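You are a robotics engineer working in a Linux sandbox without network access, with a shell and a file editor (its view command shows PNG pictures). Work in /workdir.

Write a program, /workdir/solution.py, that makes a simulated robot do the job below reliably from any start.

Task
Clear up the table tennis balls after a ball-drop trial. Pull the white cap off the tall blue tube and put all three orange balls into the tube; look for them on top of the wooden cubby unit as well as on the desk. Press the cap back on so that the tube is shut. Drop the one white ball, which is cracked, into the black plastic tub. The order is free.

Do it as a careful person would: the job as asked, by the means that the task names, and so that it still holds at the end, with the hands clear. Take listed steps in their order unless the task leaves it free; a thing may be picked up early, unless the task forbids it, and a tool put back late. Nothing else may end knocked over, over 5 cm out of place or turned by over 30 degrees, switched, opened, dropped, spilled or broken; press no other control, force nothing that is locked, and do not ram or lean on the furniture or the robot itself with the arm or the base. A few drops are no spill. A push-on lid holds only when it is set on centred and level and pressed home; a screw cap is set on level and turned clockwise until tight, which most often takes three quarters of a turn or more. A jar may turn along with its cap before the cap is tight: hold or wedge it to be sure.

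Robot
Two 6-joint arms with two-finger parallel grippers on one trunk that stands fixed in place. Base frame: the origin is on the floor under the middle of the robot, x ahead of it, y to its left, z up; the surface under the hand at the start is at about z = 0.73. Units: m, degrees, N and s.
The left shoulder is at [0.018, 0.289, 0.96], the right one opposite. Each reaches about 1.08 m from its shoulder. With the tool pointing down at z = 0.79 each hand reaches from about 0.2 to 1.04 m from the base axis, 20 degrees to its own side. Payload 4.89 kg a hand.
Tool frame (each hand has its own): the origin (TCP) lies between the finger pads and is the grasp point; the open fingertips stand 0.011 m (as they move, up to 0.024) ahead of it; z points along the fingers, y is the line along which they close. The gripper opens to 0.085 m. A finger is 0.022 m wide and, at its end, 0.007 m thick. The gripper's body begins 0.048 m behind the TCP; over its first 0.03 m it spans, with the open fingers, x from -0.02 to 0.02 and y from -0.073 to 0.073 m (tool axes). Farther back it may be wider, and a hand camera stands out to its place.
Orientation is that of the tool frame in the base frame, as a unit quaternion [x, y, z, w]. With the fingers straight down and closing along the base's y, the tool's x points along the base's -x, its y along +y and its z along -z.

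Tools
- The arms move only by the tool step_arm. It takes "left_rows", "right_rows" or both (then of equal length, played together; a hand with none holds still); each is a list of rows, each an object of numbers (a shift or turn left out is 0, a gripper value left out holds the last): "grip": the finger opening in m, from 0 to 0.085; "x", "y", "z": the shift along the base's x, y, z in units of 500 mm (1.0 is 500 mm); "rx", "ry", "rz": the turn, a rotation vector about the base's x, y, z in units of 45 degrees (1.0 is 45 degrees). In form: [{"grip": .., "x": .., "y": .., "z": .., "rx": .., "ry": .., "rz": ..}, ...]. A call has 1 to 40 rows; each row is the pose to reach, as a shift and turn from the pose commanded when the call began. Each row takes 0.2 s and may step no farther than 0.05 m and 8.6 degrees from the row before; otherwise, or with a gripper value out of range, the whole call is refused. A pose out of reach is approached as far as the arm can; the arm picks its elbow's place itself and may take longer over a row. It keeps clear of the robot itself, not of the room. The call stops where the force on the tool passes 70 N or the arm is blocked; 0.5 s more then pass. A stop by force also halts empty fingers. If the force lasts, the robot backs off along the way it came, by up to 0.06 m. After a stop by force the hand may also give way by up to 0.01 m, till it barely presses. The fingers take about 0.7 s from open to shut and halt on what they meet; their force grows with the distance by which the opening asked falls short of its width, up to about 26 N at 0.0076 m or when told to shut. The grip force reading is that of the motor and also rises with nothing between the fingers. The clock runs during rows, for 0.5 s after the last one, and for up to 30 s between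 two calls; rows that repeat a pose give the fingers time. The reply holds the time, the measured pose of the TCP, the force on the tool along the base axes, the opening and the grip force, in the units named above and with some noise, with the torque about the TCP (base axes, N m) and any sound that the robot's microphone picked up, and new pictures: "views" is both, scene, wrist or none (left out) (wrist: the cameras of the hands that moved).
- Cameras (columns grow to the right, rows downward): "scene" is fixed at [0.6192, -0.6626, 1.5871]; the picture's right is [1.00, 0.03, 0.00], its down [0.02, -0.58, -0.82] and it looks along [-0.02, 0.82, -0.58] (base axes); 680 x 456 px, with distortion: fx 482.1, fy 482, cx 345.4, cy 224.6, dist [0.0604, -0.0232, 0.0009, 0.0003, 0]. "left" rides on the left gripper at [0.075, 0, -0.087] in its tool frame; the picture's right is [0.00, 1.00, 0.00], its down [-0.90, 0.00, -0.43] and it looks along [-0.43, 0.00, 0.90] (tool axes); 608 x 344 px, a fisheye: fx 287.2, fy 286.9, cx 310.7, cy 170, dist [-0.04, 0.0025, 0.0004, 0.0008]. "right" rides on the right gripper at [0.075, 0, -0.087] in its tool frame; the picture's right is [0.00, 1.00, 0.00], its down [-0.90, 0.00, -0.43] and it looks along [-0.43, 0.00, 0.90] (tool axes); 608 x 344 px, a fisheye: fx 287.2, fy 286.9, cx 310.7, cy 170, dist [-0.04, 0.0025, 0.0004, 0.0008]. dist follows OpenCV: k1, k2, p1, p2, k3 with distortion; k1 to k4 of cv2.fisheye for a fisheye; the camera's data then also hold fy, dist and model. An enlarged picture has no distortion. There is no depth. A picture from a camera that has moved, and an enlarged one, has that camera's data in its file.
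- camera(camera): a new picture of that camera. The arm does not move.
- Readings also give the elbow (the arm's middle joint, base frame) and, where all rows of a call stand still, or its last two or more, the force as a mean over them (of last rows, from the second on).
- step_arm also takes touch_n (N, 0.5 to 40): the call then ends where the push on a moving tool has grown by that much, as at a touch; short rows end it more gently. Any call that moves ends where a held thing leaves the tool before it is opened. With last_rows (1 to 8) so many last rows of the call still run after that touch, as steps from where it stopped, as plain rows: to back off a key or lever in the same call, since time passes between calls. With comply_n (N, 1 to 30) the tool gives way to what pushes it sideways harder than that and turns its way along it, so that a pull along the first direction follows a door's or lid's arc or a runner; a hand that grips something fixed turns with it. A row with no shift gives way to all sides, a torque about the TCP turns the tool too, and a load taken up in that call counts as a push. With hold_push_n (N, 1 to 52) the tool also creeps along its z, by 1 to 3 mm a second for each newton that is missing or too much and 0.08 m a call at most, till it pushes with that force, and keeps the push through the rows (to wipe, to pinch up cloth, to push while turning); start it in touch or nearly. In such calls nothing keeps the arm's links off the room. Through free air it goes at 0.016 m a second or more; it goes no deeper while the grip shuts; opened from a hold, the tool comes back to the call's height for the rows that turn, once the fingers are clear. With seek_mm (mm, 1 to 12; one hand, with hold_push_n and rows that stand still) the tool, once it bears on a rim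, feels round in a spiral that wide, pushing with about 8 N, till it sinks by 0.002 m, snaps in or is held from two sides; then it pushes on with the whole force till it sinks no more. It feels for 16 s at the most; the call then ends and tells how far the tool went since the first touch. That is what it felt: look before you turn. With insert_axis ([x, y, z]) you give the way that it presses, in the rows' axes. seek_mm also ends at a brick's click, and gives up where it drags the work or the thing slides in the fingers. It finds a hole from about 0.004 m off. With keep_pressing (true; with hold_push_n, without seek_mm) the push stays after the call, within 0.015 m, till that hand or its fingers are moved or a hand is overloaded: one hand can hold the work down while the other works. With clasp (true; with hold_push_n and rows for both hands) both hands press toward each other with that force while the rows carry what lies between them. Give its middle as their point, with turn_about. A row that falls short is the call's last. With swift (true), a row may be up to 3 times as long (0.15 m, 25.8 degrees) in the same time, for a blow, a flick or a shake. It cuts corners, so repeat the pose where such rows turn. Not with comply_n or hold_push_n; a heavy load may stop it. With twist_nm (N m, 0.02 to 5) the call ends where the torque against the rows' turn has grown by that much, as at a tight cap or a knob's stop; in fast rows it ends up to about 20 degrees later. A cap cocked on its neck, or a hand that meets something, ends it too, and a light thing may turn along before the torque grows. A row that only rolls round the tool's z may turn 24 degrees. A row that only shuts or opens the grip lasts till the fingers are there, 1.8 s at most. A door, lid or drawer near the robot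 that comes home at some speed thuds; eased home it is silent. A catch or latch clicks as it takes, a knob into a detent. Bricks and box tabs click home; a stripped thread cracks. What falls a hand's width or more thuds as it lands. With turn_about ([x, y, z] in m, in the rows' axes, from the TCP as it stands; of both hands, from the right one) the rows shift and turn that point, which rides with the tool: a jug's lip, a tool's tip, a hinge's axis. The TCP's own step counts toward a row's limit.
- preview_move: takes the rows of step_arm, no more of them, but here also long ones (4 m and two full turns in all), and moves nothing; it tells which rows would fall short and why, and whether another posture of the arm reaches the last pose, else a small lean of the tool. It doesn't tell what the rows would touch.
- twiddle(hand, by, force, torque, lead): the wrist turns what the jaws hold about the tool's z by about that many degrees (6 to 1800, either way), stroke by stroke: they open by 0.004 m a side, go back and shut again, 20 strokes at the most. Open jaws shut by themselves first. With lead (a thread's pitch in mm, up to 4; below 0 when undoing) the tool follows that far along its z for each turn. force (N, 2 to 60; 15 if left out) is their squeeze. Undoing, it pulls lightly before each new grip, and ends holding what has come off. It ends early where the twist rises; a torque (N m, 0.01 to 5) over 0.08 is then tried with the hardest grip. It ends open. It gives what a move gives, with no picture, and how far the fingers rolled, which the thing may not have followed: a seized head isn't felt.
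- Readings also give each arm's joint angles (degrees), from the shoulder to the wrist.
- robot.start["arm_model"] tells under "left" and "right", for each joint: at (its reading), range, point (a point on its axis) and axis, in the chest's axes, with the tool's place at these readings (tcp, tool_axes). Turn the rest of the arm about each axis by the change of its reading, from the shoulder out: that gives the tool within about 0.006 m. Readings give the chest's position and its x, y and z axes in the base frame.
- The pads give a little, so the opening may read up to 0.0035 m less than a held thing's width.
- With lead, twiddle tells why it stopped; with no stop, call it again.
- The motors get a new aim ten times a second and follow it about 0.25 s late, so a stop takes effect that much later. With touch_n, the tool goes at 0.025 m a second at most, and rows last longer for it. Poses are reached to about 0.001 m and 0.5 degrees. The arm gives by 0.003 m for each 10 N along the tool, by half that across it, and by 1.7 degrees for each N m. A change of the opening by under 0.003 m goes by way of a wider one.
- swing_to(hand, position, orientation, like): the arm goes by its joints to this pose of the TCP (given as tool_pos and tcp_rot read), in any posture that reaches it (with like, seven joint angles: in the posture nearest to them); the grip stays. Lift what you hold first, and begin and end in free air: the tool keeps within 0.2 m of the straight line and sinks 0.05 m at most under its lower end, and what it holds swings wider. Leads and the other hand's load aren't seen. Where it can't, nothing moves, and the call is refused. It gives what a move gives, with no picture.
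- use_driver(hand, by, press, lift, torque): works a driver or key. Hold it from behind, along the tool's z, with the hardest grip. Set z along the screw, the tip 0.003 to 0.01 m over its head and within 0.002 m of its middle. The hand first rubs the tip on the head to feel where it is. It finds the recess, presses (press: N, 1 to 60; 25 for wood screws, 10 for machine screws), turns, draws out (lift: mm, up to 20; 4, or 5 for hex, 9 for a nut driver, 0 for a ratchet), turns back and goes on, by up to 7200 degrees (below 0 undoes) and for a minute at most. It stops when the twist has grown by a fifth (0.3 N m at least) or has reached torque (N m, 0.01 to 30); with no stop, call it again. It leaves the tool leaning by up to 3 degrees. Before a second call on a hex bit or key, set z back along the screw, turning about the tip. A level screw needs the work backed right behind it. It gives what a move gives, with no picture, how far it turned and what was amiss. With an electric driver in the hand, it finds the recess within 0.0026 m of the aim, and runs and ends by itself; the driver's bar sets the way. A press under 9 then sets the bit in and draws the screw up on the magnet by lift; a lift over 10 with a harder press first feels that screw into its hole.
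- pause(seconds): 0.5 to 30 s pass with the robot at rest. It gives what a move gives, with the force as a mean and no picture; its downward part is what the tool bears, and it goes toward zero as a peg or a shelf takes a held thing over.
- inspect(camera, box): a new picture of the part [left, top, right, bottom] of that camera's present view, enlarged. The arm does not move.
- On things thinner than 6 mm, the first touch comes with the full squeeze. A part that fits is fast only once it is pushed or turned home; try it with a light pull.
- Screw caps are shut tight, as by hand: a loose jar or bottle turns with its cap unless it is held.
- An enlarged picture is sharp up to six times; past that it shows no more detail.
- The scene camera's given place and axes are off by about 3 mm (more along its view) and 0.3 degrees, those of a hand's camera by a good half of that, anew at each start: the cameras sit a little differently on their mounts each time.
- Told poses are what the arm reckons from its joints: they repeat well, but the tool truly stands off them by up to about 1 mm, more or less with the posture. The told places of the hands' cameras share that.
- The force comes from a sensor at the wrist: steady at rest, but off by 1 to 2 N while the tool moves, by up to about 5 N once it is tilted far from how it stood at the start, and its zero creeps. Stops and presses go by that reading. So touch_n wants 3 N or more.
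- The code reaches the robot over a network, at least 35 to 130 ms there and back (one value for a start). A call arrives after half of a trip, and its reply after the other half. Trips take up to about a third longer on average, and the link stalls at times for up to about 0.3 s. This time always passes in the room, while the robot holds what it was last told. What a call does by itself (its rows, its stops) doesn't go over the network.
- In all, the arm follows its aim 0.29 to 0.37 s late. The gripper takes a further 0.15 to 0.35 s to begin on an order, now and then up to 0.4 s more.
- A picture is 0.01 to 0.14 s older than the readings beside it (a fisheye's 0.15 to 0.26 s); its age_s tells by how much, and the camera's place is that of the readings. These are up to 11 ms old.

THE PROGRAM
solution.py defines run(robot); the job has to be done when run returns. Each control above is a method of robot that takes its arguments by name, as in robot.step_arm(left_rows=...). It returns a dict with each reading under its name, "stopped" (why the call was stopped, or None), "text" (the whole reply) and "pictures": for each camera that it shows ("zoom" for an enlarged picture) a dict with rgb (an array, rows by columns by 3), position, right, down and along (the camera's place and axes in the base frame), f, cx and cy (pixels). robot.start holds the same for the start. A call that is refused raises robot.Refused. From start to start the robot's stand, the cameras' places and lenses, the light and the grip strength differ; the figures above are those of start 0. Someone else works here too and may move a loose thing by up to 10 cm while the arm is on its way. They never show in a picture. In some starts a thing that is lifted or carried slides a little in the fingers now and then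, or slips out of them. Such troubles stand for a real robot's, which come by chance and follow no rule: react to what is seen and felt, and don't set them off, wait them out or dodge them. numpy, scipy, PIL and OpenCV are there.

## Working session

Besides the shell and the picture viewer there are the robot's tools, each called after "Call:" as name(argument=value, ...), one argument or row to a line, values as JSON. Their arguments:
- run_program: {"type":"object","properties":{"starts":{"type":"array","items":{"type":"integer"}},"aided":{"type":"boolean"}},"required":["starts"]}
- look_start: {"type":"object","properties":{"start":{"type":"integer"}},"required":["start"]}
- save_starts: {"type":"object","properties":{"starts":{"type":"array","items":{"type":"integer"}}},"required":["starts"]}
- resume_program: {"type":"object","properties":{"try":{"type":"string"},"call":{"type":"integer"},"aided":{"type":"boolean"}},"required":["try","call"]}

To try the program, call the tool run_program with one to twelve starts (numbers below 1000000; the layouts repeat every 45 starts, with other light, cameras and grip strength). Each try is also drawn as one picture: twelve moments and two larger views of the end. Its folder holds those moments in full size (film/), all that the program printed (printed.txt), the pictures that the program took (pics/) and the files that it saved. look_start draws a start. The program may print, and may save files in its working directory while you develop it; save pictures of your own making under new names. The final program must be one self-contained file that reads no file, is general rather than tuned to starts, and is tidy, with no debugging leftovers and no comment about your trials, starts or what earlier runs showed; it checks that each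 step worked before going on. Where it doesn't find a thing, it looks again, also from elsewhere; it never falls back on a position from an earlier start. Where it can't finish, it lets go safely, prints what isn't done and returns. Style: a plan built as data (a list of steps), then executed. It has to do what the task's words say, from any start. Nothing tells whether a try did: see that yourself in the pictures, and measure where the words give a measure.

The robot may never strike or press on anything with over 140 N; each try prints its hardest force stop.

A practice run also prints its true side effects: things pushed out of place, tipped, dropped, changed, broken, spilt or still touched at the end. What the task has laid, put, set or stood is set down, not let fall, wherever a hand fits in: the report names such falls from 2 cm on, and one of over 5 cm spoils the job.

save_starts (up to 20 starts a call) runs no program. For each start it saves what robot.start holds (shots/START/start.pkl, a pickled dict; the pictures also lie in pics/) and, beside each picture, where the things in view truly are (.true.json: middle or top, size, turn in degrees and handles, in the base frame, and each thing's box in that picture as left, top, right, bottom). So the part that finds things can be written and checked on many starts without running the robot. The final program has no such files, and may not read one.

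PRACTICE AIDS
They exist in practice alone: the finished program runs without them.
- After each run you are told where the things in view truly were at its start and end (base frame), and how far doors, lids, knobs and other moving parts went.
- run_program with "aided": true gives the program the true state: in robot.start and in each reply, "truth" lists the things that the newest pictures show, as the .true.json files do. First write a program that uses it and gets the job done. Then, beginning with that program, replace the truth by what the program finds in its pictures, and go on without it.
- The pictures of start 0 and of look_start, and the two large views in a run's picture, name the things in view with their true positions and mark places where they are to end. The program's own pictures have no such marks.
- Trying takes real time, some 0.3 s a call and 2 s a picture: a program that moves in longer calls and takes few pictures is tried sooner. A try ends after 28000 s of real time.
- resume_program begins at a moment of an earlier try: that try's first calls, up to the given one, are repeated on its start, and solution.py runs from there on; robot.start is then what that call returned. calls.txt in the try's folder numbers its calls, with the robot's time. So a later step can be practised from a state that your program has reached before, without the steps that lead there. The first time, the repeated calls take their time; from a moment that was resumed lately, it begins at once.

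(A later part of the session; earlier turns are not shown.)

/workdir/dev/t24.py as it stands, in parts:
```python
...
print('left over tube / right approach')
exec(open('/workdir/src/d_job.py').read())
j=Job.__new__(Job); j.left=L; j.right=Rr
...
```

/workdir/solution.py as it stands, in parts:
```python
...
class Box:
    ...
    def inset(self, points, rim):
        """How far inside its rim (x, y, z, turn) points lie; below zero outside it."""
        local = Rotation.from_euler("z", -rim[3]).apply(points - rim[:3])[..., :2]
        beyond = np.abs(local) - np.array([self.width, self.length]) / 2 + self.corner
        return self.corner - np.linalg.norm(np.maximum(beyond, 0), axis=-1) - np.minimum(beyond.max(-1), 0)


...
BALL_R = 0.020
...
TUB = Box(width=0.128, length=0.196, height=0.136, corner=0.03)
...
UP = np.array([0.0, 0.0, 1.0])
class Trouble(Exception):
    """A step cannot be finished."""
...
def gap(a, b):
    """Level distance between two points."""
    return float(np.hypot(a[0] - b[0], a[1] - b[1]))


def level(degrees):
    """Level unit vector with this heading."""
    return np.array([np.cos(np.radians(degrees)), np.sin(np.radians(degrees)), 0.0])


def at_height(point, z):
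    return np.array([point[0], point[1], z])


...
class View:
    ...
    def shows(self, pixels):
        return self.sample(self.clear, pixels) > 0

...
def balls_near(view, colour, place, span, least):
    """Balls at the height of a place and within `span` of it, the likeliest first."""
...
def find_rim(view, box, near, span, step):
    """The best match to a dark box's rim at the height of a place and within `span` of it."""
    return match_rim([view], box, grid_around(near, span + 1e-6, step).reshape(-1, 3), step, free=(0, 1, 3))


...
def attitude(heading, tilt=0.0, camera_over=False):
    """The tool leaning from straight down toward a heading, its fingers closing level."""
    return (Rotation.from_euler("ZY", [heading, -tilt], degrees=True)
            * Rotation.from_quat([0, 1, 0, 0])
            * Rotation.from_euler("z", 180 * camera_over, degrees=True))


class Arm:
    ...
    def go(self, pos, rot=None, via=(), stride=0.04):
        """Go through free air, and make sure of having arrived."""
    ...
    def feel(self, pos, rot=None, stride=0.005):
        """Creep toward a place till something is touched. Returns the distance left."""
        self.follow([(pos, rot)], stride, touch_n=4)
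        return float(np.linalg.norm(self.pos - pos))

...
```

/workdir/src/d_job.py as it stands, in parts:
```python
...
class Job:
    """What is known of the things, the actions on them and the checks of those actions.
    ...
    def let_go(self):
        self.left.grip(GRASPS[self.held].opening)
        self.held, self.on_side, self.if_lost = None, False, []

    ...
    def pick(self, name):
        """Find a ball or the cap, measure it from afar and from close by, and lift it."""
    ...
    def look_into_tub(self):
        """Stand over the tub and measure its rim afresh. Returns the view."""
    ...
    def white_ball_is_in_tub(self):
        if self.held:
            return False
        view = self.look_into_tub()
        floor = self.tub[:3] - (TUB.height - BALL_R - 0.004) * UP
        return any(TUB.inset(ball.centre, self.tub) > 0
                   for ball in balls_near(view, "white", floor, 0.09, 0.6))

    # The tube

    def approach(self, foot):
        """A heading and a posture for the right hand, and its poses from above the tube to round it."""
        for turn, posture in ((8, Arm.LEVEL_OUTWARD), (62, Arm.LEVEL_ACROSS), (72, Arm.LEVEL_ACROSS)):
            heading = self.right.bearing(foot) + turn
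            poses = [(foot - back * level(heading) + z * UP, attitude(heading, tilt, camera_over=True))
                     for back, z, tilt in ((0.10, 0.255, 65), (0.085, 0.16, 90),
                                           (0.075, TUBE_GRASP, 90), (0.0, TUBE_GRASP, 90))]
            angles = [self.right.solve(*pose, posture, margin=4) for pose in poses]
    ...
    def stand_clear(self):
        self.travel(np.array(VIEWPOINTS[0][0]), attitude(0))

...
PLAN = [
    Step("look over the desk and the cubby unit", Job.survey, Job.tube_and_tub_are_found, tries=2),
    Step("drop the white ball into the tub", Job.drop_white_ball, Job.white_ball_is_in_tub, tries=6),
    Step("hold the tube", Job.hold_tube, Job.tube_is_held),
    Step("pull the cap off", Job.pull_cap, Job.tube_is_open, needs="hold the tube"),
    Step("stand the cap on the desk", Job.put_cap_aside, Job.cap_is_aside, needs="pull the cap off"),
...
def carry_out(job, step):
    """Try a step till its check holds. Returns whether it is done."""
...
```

View /workdir/dev/w514229.png

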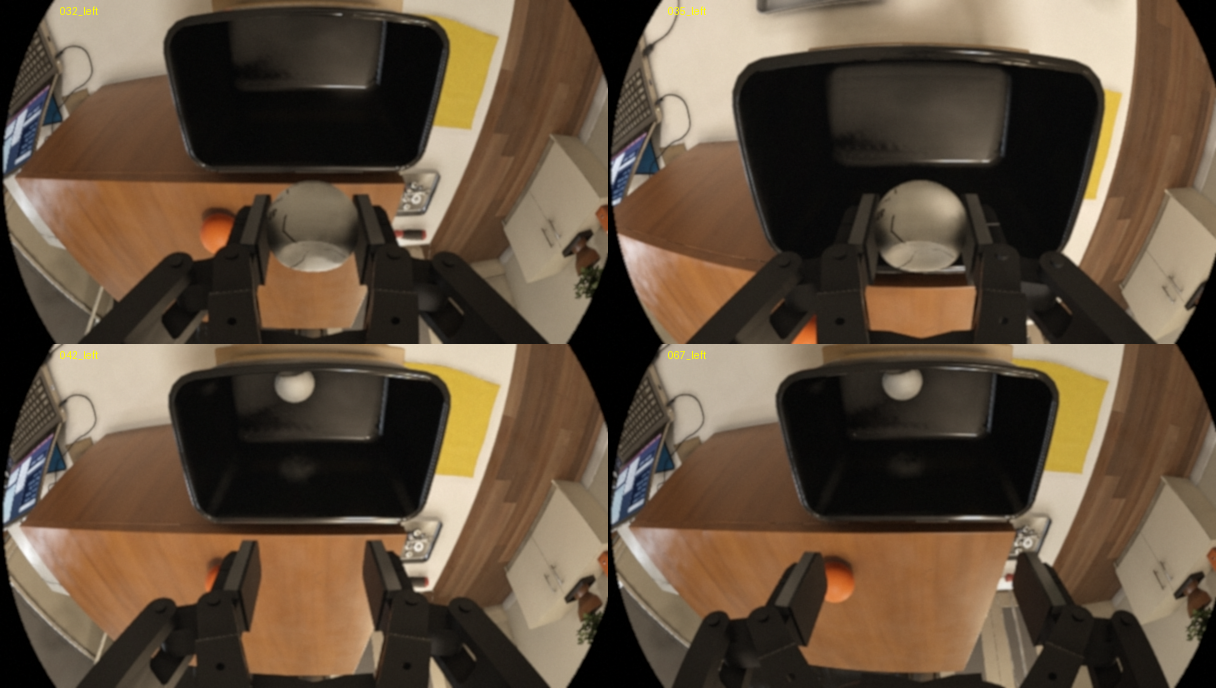

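View /workdir/dev/v038.png

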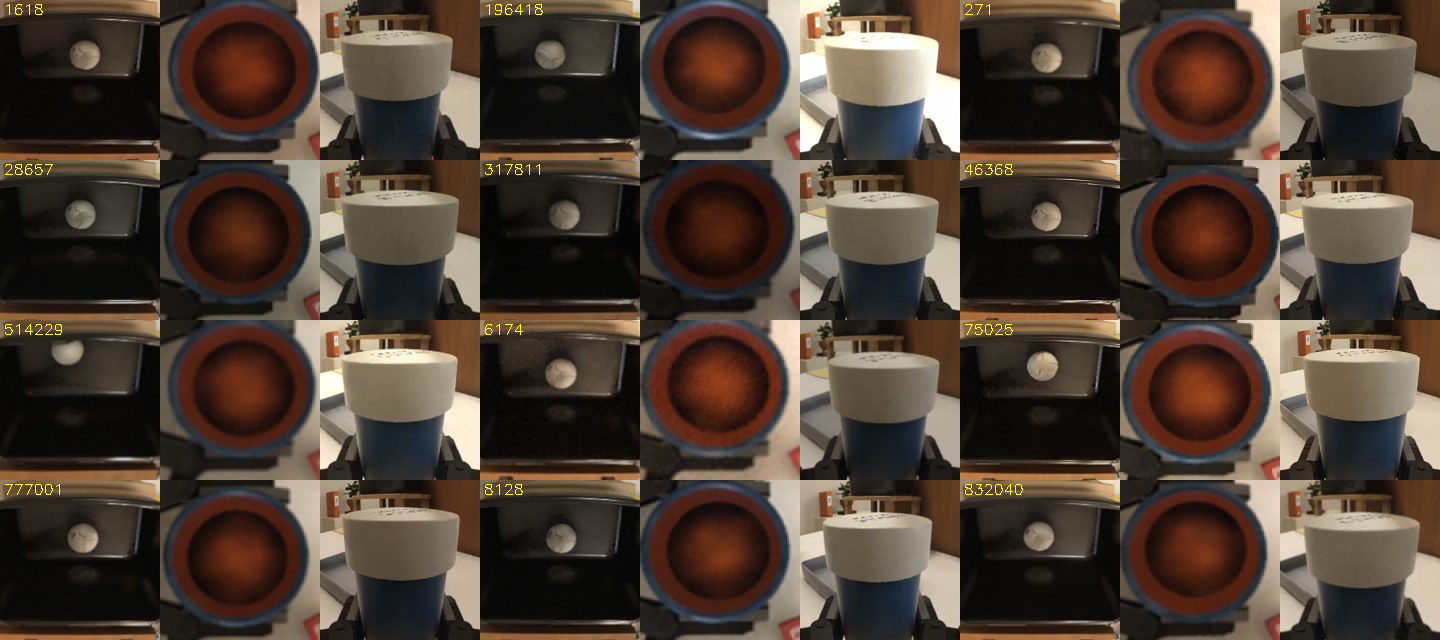

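```bash
cd /workdir && grep -n "def look_into_tub" -B1 -A22 solution.py; grep -n "^def attitude" -A16 solution.py; grep -n "^def balls_near" -A32 solution.py; grep -n "    def travel" -A28 solution.py; grep -n "    def go" -A34 solution.py; cat runs/038_start514229/pics/042_left.json; echo; cat runs/038_start514229/pics/035_left.json; ls src; cat dev/build.py
```

```text
1232-
1233:    def look_into_tub(self):
1234-        """Stand over the tub and measure its rim afresh. Returns the view."""
1235-        for _ in range(3):
1236-            guess = self.search("tub") if self.tub is None else self.tub
1237-            self.travel(guess[:3] + 0.115 * UP, attitude(np.degrees(guess[3]), 15))
1238-            view = self.left.look()
1239-            rim, on_edge = find_rim(view, TUB, guess, 0.12, 0.012)
1240-            self.tub = rim if on_edge > 0.45 else None
1241-            if self.tub is not None and gap(rim, guess) < 0.03:
1242-                return view
1243-        raise Trouble("the tub is not where it was seen")
1244-
1245-    def drop_white_ball(self):
1246-        left = self.left
1247-        if not self.held:
1248-            self.pick("white ball")
1249-        self.look_into_tub()
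1250-        heading = np.degrees(self.tub[3])
1251-        mouth = self.tub[:3] + 0.01 * level(heading)
1252-        left.go(mouth + 0.04 * UP, attitude(heading))
1253-        rim, on_edge = find_rim(left.look(), TUB, self.tub, 0.024, 0.012)
1254-        if on_edge < 0.35 or gap(rim, self.tub) > 0.015:
1255-            raise Trouble("the tub is not under the hand")
732:def attitude(heading, tilt=0.0, camera_over=False):
733-    """The tool leaning from straight down toward a heading, its fingers closing level."""
734-    return (Rotation.from_euler("ZY", [heading, -tilt], degrees=True)
735-            * Rotation.from_quat([0, 1, 0, 0])
736-            * Rotation.from_euler("z", 180 * camera_over, degrees=True))
737-
738-
739-class Arm:
740-    """One arm: its readings, its kinematics and its moves."""
741-
742-    JOINTS = [0, 1, 3, 4, 5, 6]
743-    # Postures: for working from above, and with the hand level and its camera on top, pointing
744-    # away from the arm's base or, for what stands too near for that, across.
745-    UPRIGHT = (20, 30, 0, 80, 110, 90, 0)
746-    LEVEL_OUTWARD = (0, 30, 0, 140, 80, -50, 0)
747-    LEVEL_ACROSS = (-25, 25, 0, 125, 90, 40, 0)
748-
541:def balls_near(view, colour, place, span, least):
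542-    """Balls at the height of a place and within `span` of it, the likeliest first."""
543-    grid = grid_around(place, span, 1.3 * np.linalg.norm(place - view.origin) / view.focal[0])
544-    balls = [measure_ball(view, colour, guess, slack=(0.01, 0.01, 0.004))
545-             for guess in best_places(grid, roundness(view, colour, grid), 0.3, 12, apart=11)
546-             if colour_at(view, guess) == colour]
547-    return sorted((ball for ball in balls if ball.quality > least),
548-                  key=lambda ball: gap(ball.centre, place) - ball.quality)
549-
550-
551-def count_in_tube(view, foot):
552-    """How many balls a view straight down the tube shows, from the size of the top one."""
553-    lining = view.trace(disc_outline(foot + (TUBE_H - 0.01) * UP, 0.7 * TUBE_R, 24))[0]
554-    if np.median(view.sample(view.map("blue"), lining)) > 0:
555-        return 0
556-    scores = []
557-    for below in range(3):
558-        centre, on_edge = fit([view], ball_outline, foot + (0.004 + BALL_R * (1 + 2 * below)) * UP,
559-                              [("dark", 4, 0.03), ("dark", 2, 0.03)], free=(0, 1), slack=0.002)
560-        scores.append(on_edge + view.match(ball_outline(centre, view.origin), "dark", 0.5, 0.02, signed=True))
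561-    return 1 + int(np.argmax(scores))
562-
563-
564-def tube_outline(foot, eye, count=14):
565-    """The tube's foot and its flanks, whose sheen makes it look a little slimmer than it is."""
566-    return np.concatenate([flanks(foot, TUBE_R - 0.001, (0.01, 0.09), eye, count),
567-                           near_arc(foot, TUBE_R, eye, count)], -3)
568-
569-
570-def find_tube(views, near=None):
571-    """The foot of the blue tube, anywhere on the desk or near a place, or None."""
572-    grid = (level_grid((0.2, 1.0), (-0.6, 0.6), DESK_Z, 0.006) if near is None
573-            else grid_around(at_height(near, DESK_Z), 0.14, 0.004))
1051:    def travel(self, pos, rot, opening=None):
1052-        """Take the left hand to a pose, over the top of whatever stands between."""
1053-        left = self.left
1054-        z = HIGH if max(left.pos[2], pos[2]) > LOW + 0.07 else LOW
1055-        via = []
1056-        if left.pos[2] < LOW - 0.005:
1057-            via.append((at_height(left.pos, LOW), None))
1058-        if left.pos[2] < z - 0.005:
1059-            via.append((left.drawn_in(at_height(left.pos, z), left.rot), None))
1060-        if opening not in (None, left.asked):
1061-            left.follow(via)
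1062-            left.grip(opening)
1063-            via = []
1064-        if pos[2] < z:
1065-            via.append((left.drawn_in(at_height(pos, z), rot), rot))
1066-        left.go(pos, rot, via)
1067-        self.check_grip()
1068-
1069-    def check_grip(self):
1070-        if self.held and not self.left.gripping:
1071-            raise Trouble(f"the {self.held} slipped out of the fingers")
1072-
1073-    def take_stock(self):
1074-        """After trouble: let things come to rest, and note it if the hand has lost what it held."""
1075-        self.left.call("pause", seconds=2.0)
1076-        if self.held and not self.left.gripping:
1077-            self.leads[self.held] = self.if_lost + self.leads[self.held]
1078-            self.held, self.on_side = None, False
1079-
888:    def go(self, pos, rot=None, via=(), stride=0.04):
889-        """Go through free air, and make sure of having arrived."""
890-        for waypoints in ([*via, (pos, rot)], [(pos, rot)]):
891-            stopped = self.follow(waypoints, stride)
892-            if stopped:
893-                raise Trouble(f"the {self.hand} hand {stopped}")
894-            if np.linalg.norm(self.pos - pos) < 0.003:
895-                return
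896-        raise Trouble(f"the {self.hand} hand cannot reach its place")
897-
898-    def feel(self, pos, rot=None, stride=0.005):
899-        """Creep toward a place till something is touched. Returns the distance left."""
900-        self.follow([(pos, rot)], stride, touch_n=4)
901-        return float(np.linalg.norm(self.pos - pos))
902-
903-    def grip(self, opening):
904-        if opening != self.asked:
905-            self.asked = opening
906-            self.play([{"grip": opening}])
907-
908-    def swing(self, pos, rot, posture):
909-        """Go to a pose by the joints, changing to another posture."""
910-        joints = self.solve(pos, rot, posture, margin=2)
911-        self.call("swing_to", hand=self.hand, position=pos.tolist(), orientation=rot.as_quat().tolist(),
912-                  like=list(map(float, posture if joints is None else joints)))
913-        self.posture = posture
914-        if np.linalg.norm(self.pos - pos) > 0.01:
915-            raise Trouble(f"the {self.hand} hand did not swing into place")
916-
917-
918-def hand_points(opening):
919-    """Points on the outside of a hand, in its tool frame."""
920-    half, tip, sides = opening / 2, finger_reach(opening), np.array([-1, 1])
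921-    return np.vstack([
922-        box_corners((-0.011, 0, 0.011), sides * (half + 0.007), (tip,)),
{"position": [0.7191, 0.213, 1.2019], "right": [-0.0024, 1.0, -0.0021], "down": [0.7637, 0.0032, 0.6456], "along": [0.6456, -0.0001, -0.7637], "f": 287.2, "cx": 310.7, "cy": 170.0, "fy": 286.9, "dist": [-0.04, 0.0025, 0.0004, 0.0008], "model": "fisheye", "age_s": 0.229}
{"position": [0.748, 0.2125, 1.1486], "right": [-0.0101, 1.0, -0.0043], "down": [0.9003, 0.0109, 0.435], "along": [0.435, 0.0006, -0.9004], "f": 287.2, "cx": 310.7, "cy": 170.0, "fy": 286.9, "dist": [-0.04, 0.0025, 0.0004, 0.0008], "model": "fisheye", "age_s": 0.224}a_head.py
b1_view.py
b2_things.py
b3_things.py
c_arm.py
d_job.py
import sys
parts=[open(f'/workdir/src/{n}.py').read().strip('\n') for n in('a_head','b1_view','b2_things','b3_things','c_arm','d_job')]
s='\n\n\n'.join(parts)+'\n'
for f in sys.argv[1:]: s+='\n\n'+open('/workdir/dev/'+f).read()
open('/workdir/solution.py','w').write(s)
compile(s,'solution.py','exec'); print(len(s.splitlines()),'lines')
```

```bash
cd /workdir && sed -n 60,420p solution.py
```

```text
class Trouble(Exception):
    """A step cannot be finished."""


def unit(v):
    return v / np.linalg.norm(v, axis=-1, keepdims=True)


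def gap(a, b):
    """Level distance between two points."""
    return float(np.hypot(a[0] - b[0], a[1] - b[1]))


def level(degrees):
    """Level unit vector with this heading."""
    return np.array([np.cos(np.radians(degrees)), np.sin(np.radians(degrees)), 0.0])


def at_height(point, z):
    return np.array([point[0], point[1], z])


def on_desk(point):
    return point[2] < DESK_Z + 0.05


# ---------------------------------------------------------------------------
# Pictures, and fitting outlines to them
# ---------------------------------------------------------------------------

def finger_reach(opening):
    """How far the fingertips stand ahead of the TCP at this opening."""
    return float(np.interp(opening, [0.0, 0.02, 0.04, 0.06, 0.085],
                           [0.024, 0.0238, 0.0225, 0.019, 0.011]))


def box_corners(xs, ys, zs):
    return np.array([(x, y, z) for x in xs for y in ys for z in zs], float)


class View:
    """A picture with its camera.

    For a hand's camera, `hand` is the tool's (position, rotation, opening) and `mount` the
    camera's place in the tool frame.
    """

    def __init__(self, picture, hand=None, mount=CAMERA_MOUNT):
        self.rgb = picture["rgb"].astype(np.float32)
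        self.origin = np.array(picture["position"], float)
        self.axes = np.array([picture["right"], picture["down"], picture["along"]], float)
        self.focal = np.array([picture["f"], picture.get("fy", picture["f"])])
        self.middle = np.array([picture["cx"], picture["cy"]]) - 0.5
        self.dist = np.array(picture.get("dist", np.zeros(5)), float)
        self.fisheye = picture.get("model") == "fisheye"
        self.hand = hand
        self.clear = np.zeros(self.rgb.shape[:2], np.uint8)     # pixels that show the room
        self.clear[2:-2, 2:-2] = 1
        if self.fisheye:
            rows, columns = np.indices(self.clear.shape)
            self.clear[np.hypot(columns - self.middle[0], rows - self.middle[1])
                       > 1.02 * self.focal[0]] = 0
        if hand is not None:
            self.origin = hand[0] + hand[1].apply(mount)
            self.hide_fingers(*hand)
        self._maps, self.balls = {}, None

    def hide(self, points):
        """Leave out the part of the picture that a body with these corners covers."""
        cv2.fillConvexPoly(self.clear, cv2.convexHull(self.project(points).round().astype(np.int32)), 0)

    def hide_fingers(self, pos, rot, opening):
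        half, tip = opening / 2, finger_reach(opening)
        for side in (-1, 1):
            pad = box_corners((-0.012, 0.012), side * (half + np.array([0, 0.009])), (tip - 0.04, tip))
            back = box_corners((-0.009, 0.009), side * (half + np.array([0, 0.017])),
                               (tip - 0.04, tip - 0.004))
            links = np.vstack([
                box_corners((-0.015, 0.015), side * (half + np.array([-0.002, 0.031])), (tip - 0.036,)),
                box_corners((-0.02, 0.02), side * np.array([0.014, 0.052 + half / 2]), (-0.06,))])
            for part in (pad, back, links):
                self.hide(pos + rot.apply(part))
        self.clear[-14:] = 0

    def project(self, points):
        """Pixels of points; those behind the camera land far outside the picture."""
        x, y, z = np.moveaxis((np.asarray(points) - self.origin) @ self.axes.T, -1, 0)
        k = self.dist
        if self.fisheye:
            off = np.maximum(np.hypot(x, y), 1e-9)
            angle = np.arctan2(off, z)
            a2 = np.minimum(angle, 1.5) ** 2
            scale = angle * (1 + a2 * (k[0] + a2 * (k[1] + a2 * (k[2] + a2 * k[3])))) / off
            u, v = x * scale, y * scale
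        else:
            x, y = x / np.maximum(z, 1e-3), y / np.maximum(z, 1e-3)
            r2 = np.minimum(x * x + y * y, 1.2)
            scale = 1 + r2 * (k[0] + r2 * (k[1] + r2 * k[4]))
            u = x * scale + 2 * k[2] * x * y + k[3] * (r2 + 2 * x * x)
            v = y * scale + 2 * k[3] * x * y + k[2] * (r2 + 2 * y * y)
        return np.stack([u, v], -1) * self.focal + self.middle

    def rays(self, pixels):
        """Unit directions of pixels, in the base frame."""
        matrix = np.array([[self.focal[0], 0, self.middle[0]], [0, self.focal[1], self.middle[1]],
                           [0, 0, 1]])
        undistort = cv2.fisheye.undistortPoints if self.fisheye else cv2.undistortPoints
        flat = undistort(np.array(pixels, float).reshape(-1, 1, 2), matrix, self.dist)[:, 0]
        return unit(np.c_[flat, np.ones(len(flat))]) @ self.axes

    def along_sight(self, point, z):
        """Where the line of sight through a point passes a height."""
        sight = point - self.origin
        return self.origin + sight * (z - self.origin[2]) / sight[2]

    @staticmethod
    def sample(image, pixels):
        """Interpolated values of an image at any array of pixels."""
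        flat = np.clip(pixels, -9, 9999).reshape(-1, 2).astype(np.float32)
        grid = np.zeros((-(-len(flat) // 1024), 1024, 2), np.float32)
        grid.reshape(-1, 2)[:len(flat)] = flat
        values = cv2.remap(image, grid, None, cv2.INTER_LINEAR)
        return values.reshape(-1, *image.shape[2:])[:len(flat)].reshape(
            pixels.shape[:-1] + image.shape[2:])

    def shows(self, pixels):
        return self.sample(self.clear, pixels) > 0

    def map(self, name):
        """A feature of each pixel; the one-channel ones are high on the thing they name."""
        if name not in self._maps:
            soft = cv2.GaussianBlur(self.rgb, (0, 0), 0.8)
            r, g, b = cv2.split(soft)
            light = (r + g + b) / 3
            fine = np.log(light + 20) - cv2.GaussianBlur(np.log(light + 20), (0, 0), 2)
            lit = (self.clear > 0) & (light >= np.percentile(light[self.clear > 0], 70))
            tint = np.log(soft + 20) - np.log(np.median(soft[lit], axis=0) + 20)
            self._maps.update({
                "colour": soft / 255,
                "tone": np.log(soft + 20),
                "light": np.log(light + 20),
                "dark": -np.log(light + 20),
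                "dim": -light / 255,
                "fine": fine,       # without soft shadows
                "pale": np.float32((np.ptp(tint, axis=-1) < 0.2) & (tint.mean(-1) > -0.75)),
                "orange": (r - 0.75 * g - 0.25 * b) / 255,
                "blue": (b - r) / (r + b + 30),
            })
        return self._maps[name]

    def slopes(self, name, blur):
        """Gradient of a one-channel feature, per pixel."""
        if (name, blur) not in self._maps:
            soft = cv2.GaussianBlur(self.map(name), (0, 0), blur)
            self._maps[name, blur] = np.dstack(np.gradient(soft)[::-1])
        return self._maps[name, blur]

    def trace(self, outline):
        """Pixels and outward normals along an outline of short pieces (..., piece, end, xyz).

        A piece runs so that the thing lies on its right in the picture.
        """
        ends = self.project(outline)
        step = ends[..., 1, :] - ends[..., 0, :]
        step /= np.maximum(np.linalg.norm(step, axis=-1, keepdims=True), 1e-9)
        return ends.mean(-2), np.stack([step[..., 1], -step[..., 0]], -1)

    def match(self, outline, name, blur, floor, signed=False):
        """How well edges run along each outline (up to 1); `floor` is the faintest that counts."""
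        pixels, normals = self.trace(outline)
        slope = self.sample(self.slopes(name, blur), pixels)
        across, total = -(slope * normals).sum(-1), (slope * slope).sum(-1)
        if signed:
            votes = across * np.abs(across) / (total + floor ** 2)
        else:
            votes = (2 * across ** 2 - total) / (total + floor ** 2)
        shown = self.shows(pixels)
        return (votes * shown).sum(-1) / np.maximum(shown.sum(-1), 0.6 * shown.shape[-1])

    def edges(self, outline, name, reach, floor):
        """The clearest edge within `reach` pixels of each piece: its pixel, normal and worth."""
        pixels, normals = self.trace(outline)
        offsets = np.arange(-reach - 1, reach + 1.01, 0.5)
        lines = pixels[:, None] + offsets[:, None] * normals[:, None]
        profile = self.sample(self.map(name), lines)
        drop = profile[:, :-2] - profile[:, 2:]
        drop = np.linalg.norm(drop, axis=-1) / np.sqrt(3) if drop.ndim == 3 else drop
        shown = self.shows(lines)
        drop = drop * shown[:, 1:-1]
        peaks = (drop[:, 1:-1] > drop[:, :-2]) & (drop[:, 1:-1] >= drop[:, 2:])
        nearness = 1 - 0.5 * (offsets[2:-2] / reach) ** 2
        best = np.argmax(np.sqrt(np.maximum(drop[:, 1:-1], 0)) * peaks * nearness, axis=1) + 1
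        row = np.arange(len(best))
        before, top, after = (drop[row, best + i] for i in (-1, 0, 1))
        shift = np.clip(0.5 * (before - after) / np.minimum(before - 2 * top + after, -1e-9), -1, 1)
        found = pixels + (offsets[best + 1] + 0.5 * shift)[:, None] * normals
        visible = self.shows(pixels)
        worth = np.clip(top / floor - 0.5, 0, 1) * peaks[row, best - 1] * visible
        return found, normals, worth, visible


def fit(views, outline, guess, passes, free=None, slack=0.02):
    """Fit `outline(pose, eye)` to the edges in some views.

    Each pass is (feature, reach in pixels, faintest edge); `free` lists the parts of the pose
    that may change, and `slack` how far they may before that costs as much as a pixel.
    Returns the pose and the share of the visible outline that lies on an edge.
    """
    start, pose = np.array(guess, float), np.array(guess, float)
    free = list(range(len(pose))) if free is None else list(free)
    slack = np.broadcast_to(slack, pose.shape)[free]
    for name, reach, floor in passes:
        anchor = pose.copy()
        found = [view.edges(outline(pose, view.origin), name, reach, floor) for view in views]
        worth = np.concatenate([edge[2] for edge in found])

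        def misses(trial):
            return np.concatenate([
                ((view.project(outline(trial, view.origin)).mean(-2) - edge[0]) * edge[1]).sum(-1)
                for view, edge in zip(views, found)])

        miss = misses(anchor)
        jacobian = np.stack([(misses(anchor + 1e-4 * np.eye(len(pose))[i]) - miss) / 1e-4
                             for i in free], axis=1)
        step = np.zeros(len(free))
        for scale in np.geomspace(reach, max(0.7, reach / 5), 8):
            weight = worth / (1 + ((miss + jacobian @ step) / scale) ** 2) ** 2
            step = np.linalg.solve((jacobian.T * weight) @ jacobian + np.diag(slack ** -2.0),
                                   -(jacobian.T * weight) @ miss - (anchor - start)[free] / slack ** 2)
        pose[free] += step
    visible = np.concatenate([edge[3] for edge in found])
    on_edge = worth * (np.abs(miss + jacobian @ step) < 1.3)
    return pose, float(on_edge.sum() / max(visible.sum(), 0.5 * len(visible)))


def pieces(points):
    """A chain of points (..., point, xyz) as an outline."""
    return np.stack([points[..., :-1, :], points[..., 1:, :]], -2)


def arc(centre, radius, first, last, count):
    """Level arc; from a larger angle to a smaller one it outlines a disc seen from above."""
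    angles = np.linspace(first, last, count + 1, axis=-1)
    ring = np.stack([np.cos(angles), np.sin(angles), 0 * angles], -1)
    return pieces(centre[..., None, :] + radius * ring / np.cos((last - first) / count / 2).mean())


def ball_outline(centre, eye, count=40):
    sight = centre - eye
    distance = np.linalg.norm(sight, axis=-1, keepdims=True)
    sight = sight / distance
    a = unit(np.cross(sight, [0.03, 1.0, 0.0]))
    b = np.cross(sight, a)
    angles = np.linspace(0, 2 * np.pi, count + 1)[:, None]
    radius = BALL_R * np.sqrt(np.maximum(1 - (BALL_R / distance) ** 2, 0.01)) / np.cos(np.pi / count)
    middle = centre - sight * BALL_R ** 2 / distance
    return pieces(middle[..., None, :] + radius[..., None]
                  * (np.cos(angles) * a[..., None, :] + np.sin(angles) * b[..., None, :]))


def facing(centre, radius, eye):
    """Angle toward the eye round an upright cylinder, and from there to its flanks."""
    toward = eye[:2] - centre[..., :2]
    return (np.arctan2(toward[..., 1], toward[..., 0]),
            np.arccos(np.minimum(radius / np.maximum(np.linalg.norm(toward, axis=-1), 1e-6), 0.99)))


def flanks(foot, radius, heights, eye, count):
    """The two sides of an upright cylinder between two heights over its foot."""
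    toward, spread = facing(foot, radius, eye)
    sides = []
    for angle, (low, high) in ((toward - spread, heights), (toward + spread, heights[::-1])):
        base = foot + radius * np.stack([np.cos(angle), np.sin(angle), 0 * angle], -1)
        sides.append(pieces(base[..., None, :] + np.linspace(low, high, count + 1)[:, None] * UP))
    return np.concatenate(sides, -3)


def near_arc(centre, radius, eye, count):
    """The side of a level circle that faces an eye above it."""
    toward, spread = facing(centre, radius, eye)
    return arc(centre, radius, toward + 0.9 * spread, toward - 0.9 * spread, count)


def disc_outline(centre, radius, count):
    turn = np.zeros(centre.shape[:-1])
    return arc(centre, radius, turn + 2 * np.pi, turn, count)


def cap_outline(top, eye):
    """A cap seen from above: its face and the near side of its lower edge."""
    return np.concatenate([disc_outline(top, CAP_R, 48),
                           near_arc(top - CAP_H * UP, CAP_R, eye, 14)], -3)


def cap_on_side_outline(middle, heading, eye):
    """A cap that stands on its side like a wheel, its axis along a heading."""
    frame = np.array([UP, level(heading - 90), level(heading)])
    middle, eye = middle @ frame.T, frame @ eye
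    half = np.sign(eye[2] - middle[..., 2:]) * CAP_H / 2 * UP
    return np.concatenate([disc_outline(middle + half, CAP_R, 24), near_arc(middle - half, CAP_R, eye, 12),
                           flanks(middle, CAP_R, (-0.009, 0.009), eye, 5)], -3) @ frame


def rim_outline(pose, box, count=12):
    """The straight sides of a box's rim; a pose is (x, y, z, turn in radians)."""
    x, y, corner = box.width / 2, box.length / 2, box.corner
    sides = [((-x, corner - y), (-x, y - corner)), ((corner - x, y), (x - corner, y)),
             ((x, y - corner), (x, corner - y)), ((x - corner, -y), (corner - x, -y))]
    flat = np.concatenate([pieces(np.linspace(a, b, count + 1)) for a, b in sides])
    cos, sin = (f(pose[..., 3])[..., None, None] for f in (np.cos, np.sin))
    return pose[..., None, None, :3] + np.stack(
        [flat[..., 0] * cos - flat[..., 1] * sin, flat[..., 0] * sin + flat[..., 1] * cos,
         0 * flat[..., 0] * cos], -1)


def level_grid(xs, ys, z, step):
    x, y = np.meshgrid(np.arange(xs[0], xs[1], step), np.arange(ys[0], ys[1], step), indexing="ij")
    return np.stack([x, y, np.full_like(x, z)], -1)


def grid_around(point, radius, step):
    return level_grid((point[0] - radius, point[0] + radius),
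                      (point[1] - radius, point[1] + radius), point[2], step)


def best_places(grid, score, least, count, apart=7):
    """The places of the highest separate peaks of a score."""
    peaks = np.argwhere((score == ndimage.maximum_filter(score, apart)) & (score > least))
    return [grid[tuple(i)] for i in sorted(peaks, key=lambda i: -score[tuple(i)])[:count]]


# ---------------------------------------------------------------------------
# Finding the things
# ---------------------------------------------------------------------------

@dataclass
class Ball:
    colour: str
    centre: np.ndarray
    spread: np.ndarray      # covariance of the centre
    quality: float

    def apart(self, other):
        """Distance to another sighting, in standard deviations."""
        offset = self.centre - other.centre
        return float(np.sqrt(offset @ np.linalg.solve(self.spread + other.spread, offset)))


def camera_mount(view):
    """Where a hand's camera really sits in the tool frame, from its open fingertips, or None."""
    pos, rot, opening = view.hand
    edges = [((0.0105, 0.007, 0.002), (0.0105, 0.007, 0.007), 4),
             ((0.010, 0.0055, 0.0095), (0.010, 0.0015, 0.0095), 5),
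             ((0.006, 0.0, 0.011), (-0.006, 0.0, 0.011), 7),
             ((-0.011, 0.0, 0.004), (-0.011, 0.0, -0.018), 8)]
    tips = np.concatenate([
        pieces(((np.linspace(a, b, count + 1) + [0, opening / 2, 0]) * [1, side, 1])[::-side])
        for side in (-1, 1) for a, b, count in edges])
    bare = copy(view)
    bare.clear = np.ones_like(view.clear)
```

```bash
cd /workdir && python3 - <<'E'
p='src/d_job.py'
s=open(p).read()
old=s[s.index("    def drop_white_ball(self):"):s.index("    # The tube\n")]
new='''    def look_down_tub(self):
        """Go down to just over the tub's mouth, from where all its floor shows. Returns the view."""
        heading = np.degrees(self.tub[3])
        self.left.go(self.tub[:3] + 0.01 * level(heading) + 0.04 * UP, attitude(heading))
        return self.left.look()

    def drop_white_ball(self):
        if not self.held:
            self.pick("white ball")
        self.look_into_tub()
        rim, on_edge = find_rim(self.look_down_tub(), TUB, self.tub, 0.024, 0.012)
        if on_edge < 0.35 or gap(rim, self.tub) > 0.015:
            raise Trouble("the tub is not under the hand")
        if self.left.feel(at_height(self.left.pos, self.tub[2] - 0.05), stride=0.01) > 0.03:
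            raise Trouble("the hand does not go into the tub")
        self.let_go()

    def white_ball_is_in_tub(self):
        if self.held:
            return False
        for look in (self.look_into_tub, self.look_down_tub):
            view = look()
            floor = self.tub[:3] - (TUB.height - BALL_R - 0.004) * UP
            if any(TUB.inset(ball.centre, self.tub) > 0
                   for ball in balls_near(view, "white", floor, 0.09, 0.6)):
                return True
        return False

'''
open(p,'w').write(s.replace(old,new))
E
cat > dev/t_tubwall.py <<'E'
_drop = Job.drop_white_ball
_OFFS = [(-0.028, 0.0), (-0.028, 0.035), (-0.028, -0.035), (0.012, 0.035), (0.012, -0.035), (-0.028, 0.02)]


def run(robot):
    job = Job(robot)
    carry_out(job, PLAN[0])
    k = int(abs(robot.start["pictures"]["scene"]["position"][0]) * 1e4) % len(_OFFS)
    job.pick("white ball")
    job.look_into_tub()
    job.look_down_tub()
    left = job.left
    left.feel(at_height(left.pos, job.tub[2] - 0.05), stride=0.01)
    left.feel(left.pos + np.array([*_OFFS[k], 0.0]), stride=0.01)
    job.let_go()
    left.go(at_height(left.pos, job.tub[2] + 0.05))
    for look in (job.look_into_tub, job.look_down_tub):
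        view = look()
        floor = job.tub[:3] - (TUB.height - BALL_R - 0.004) * UP
        print(_OFFS[k], look.__name__, [(np.round(b.centre - floor, 3).tolist(), round(b.quality, 2))
                                        for b in balls_near(view, "white", floor, 0.09, 0.3)])
    print(job.white_ball_is_in_tub())
    job.stand_clear()
E
python3 dev/build.py t_tubwall.py; grep -n "    def let_go" -A14 solution.py
```

```text
1555 lines
1080:    def let_go(self):
1081-        self.left.grip(GRASPS[self.held].opening)
1082-        self.held, self.on_side, self.if_lost = None, False, []
1083-
1084-    def tall_things(self):
1085-        """What the left hand has to keep clear of, as posts (top, radius)."""
1086-        posts = []
1087-        if self.tube is not None:
1088-            posts.append((self.tube + (CAP_SEAT + CAP_H) * UP, CAP_R))
1089-        if self.right.gripping:
1090-            posts += [(self.right.pos - back * level(self.heading) + rise * UP, radius)
1091-                      for back, rise, radius in ((0.01, 0.02, 0.05), (0.08, 0.1, 0.07), (0.2, 0.1, 0.08))]
1092-        if self.tub is not None:
1093-            posts += [(self.tub[:3] + side * level(np.degrees(self.tub[3]) + 90), 0.075)
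1094-                      for side in (-0.04, 0.04)]
```

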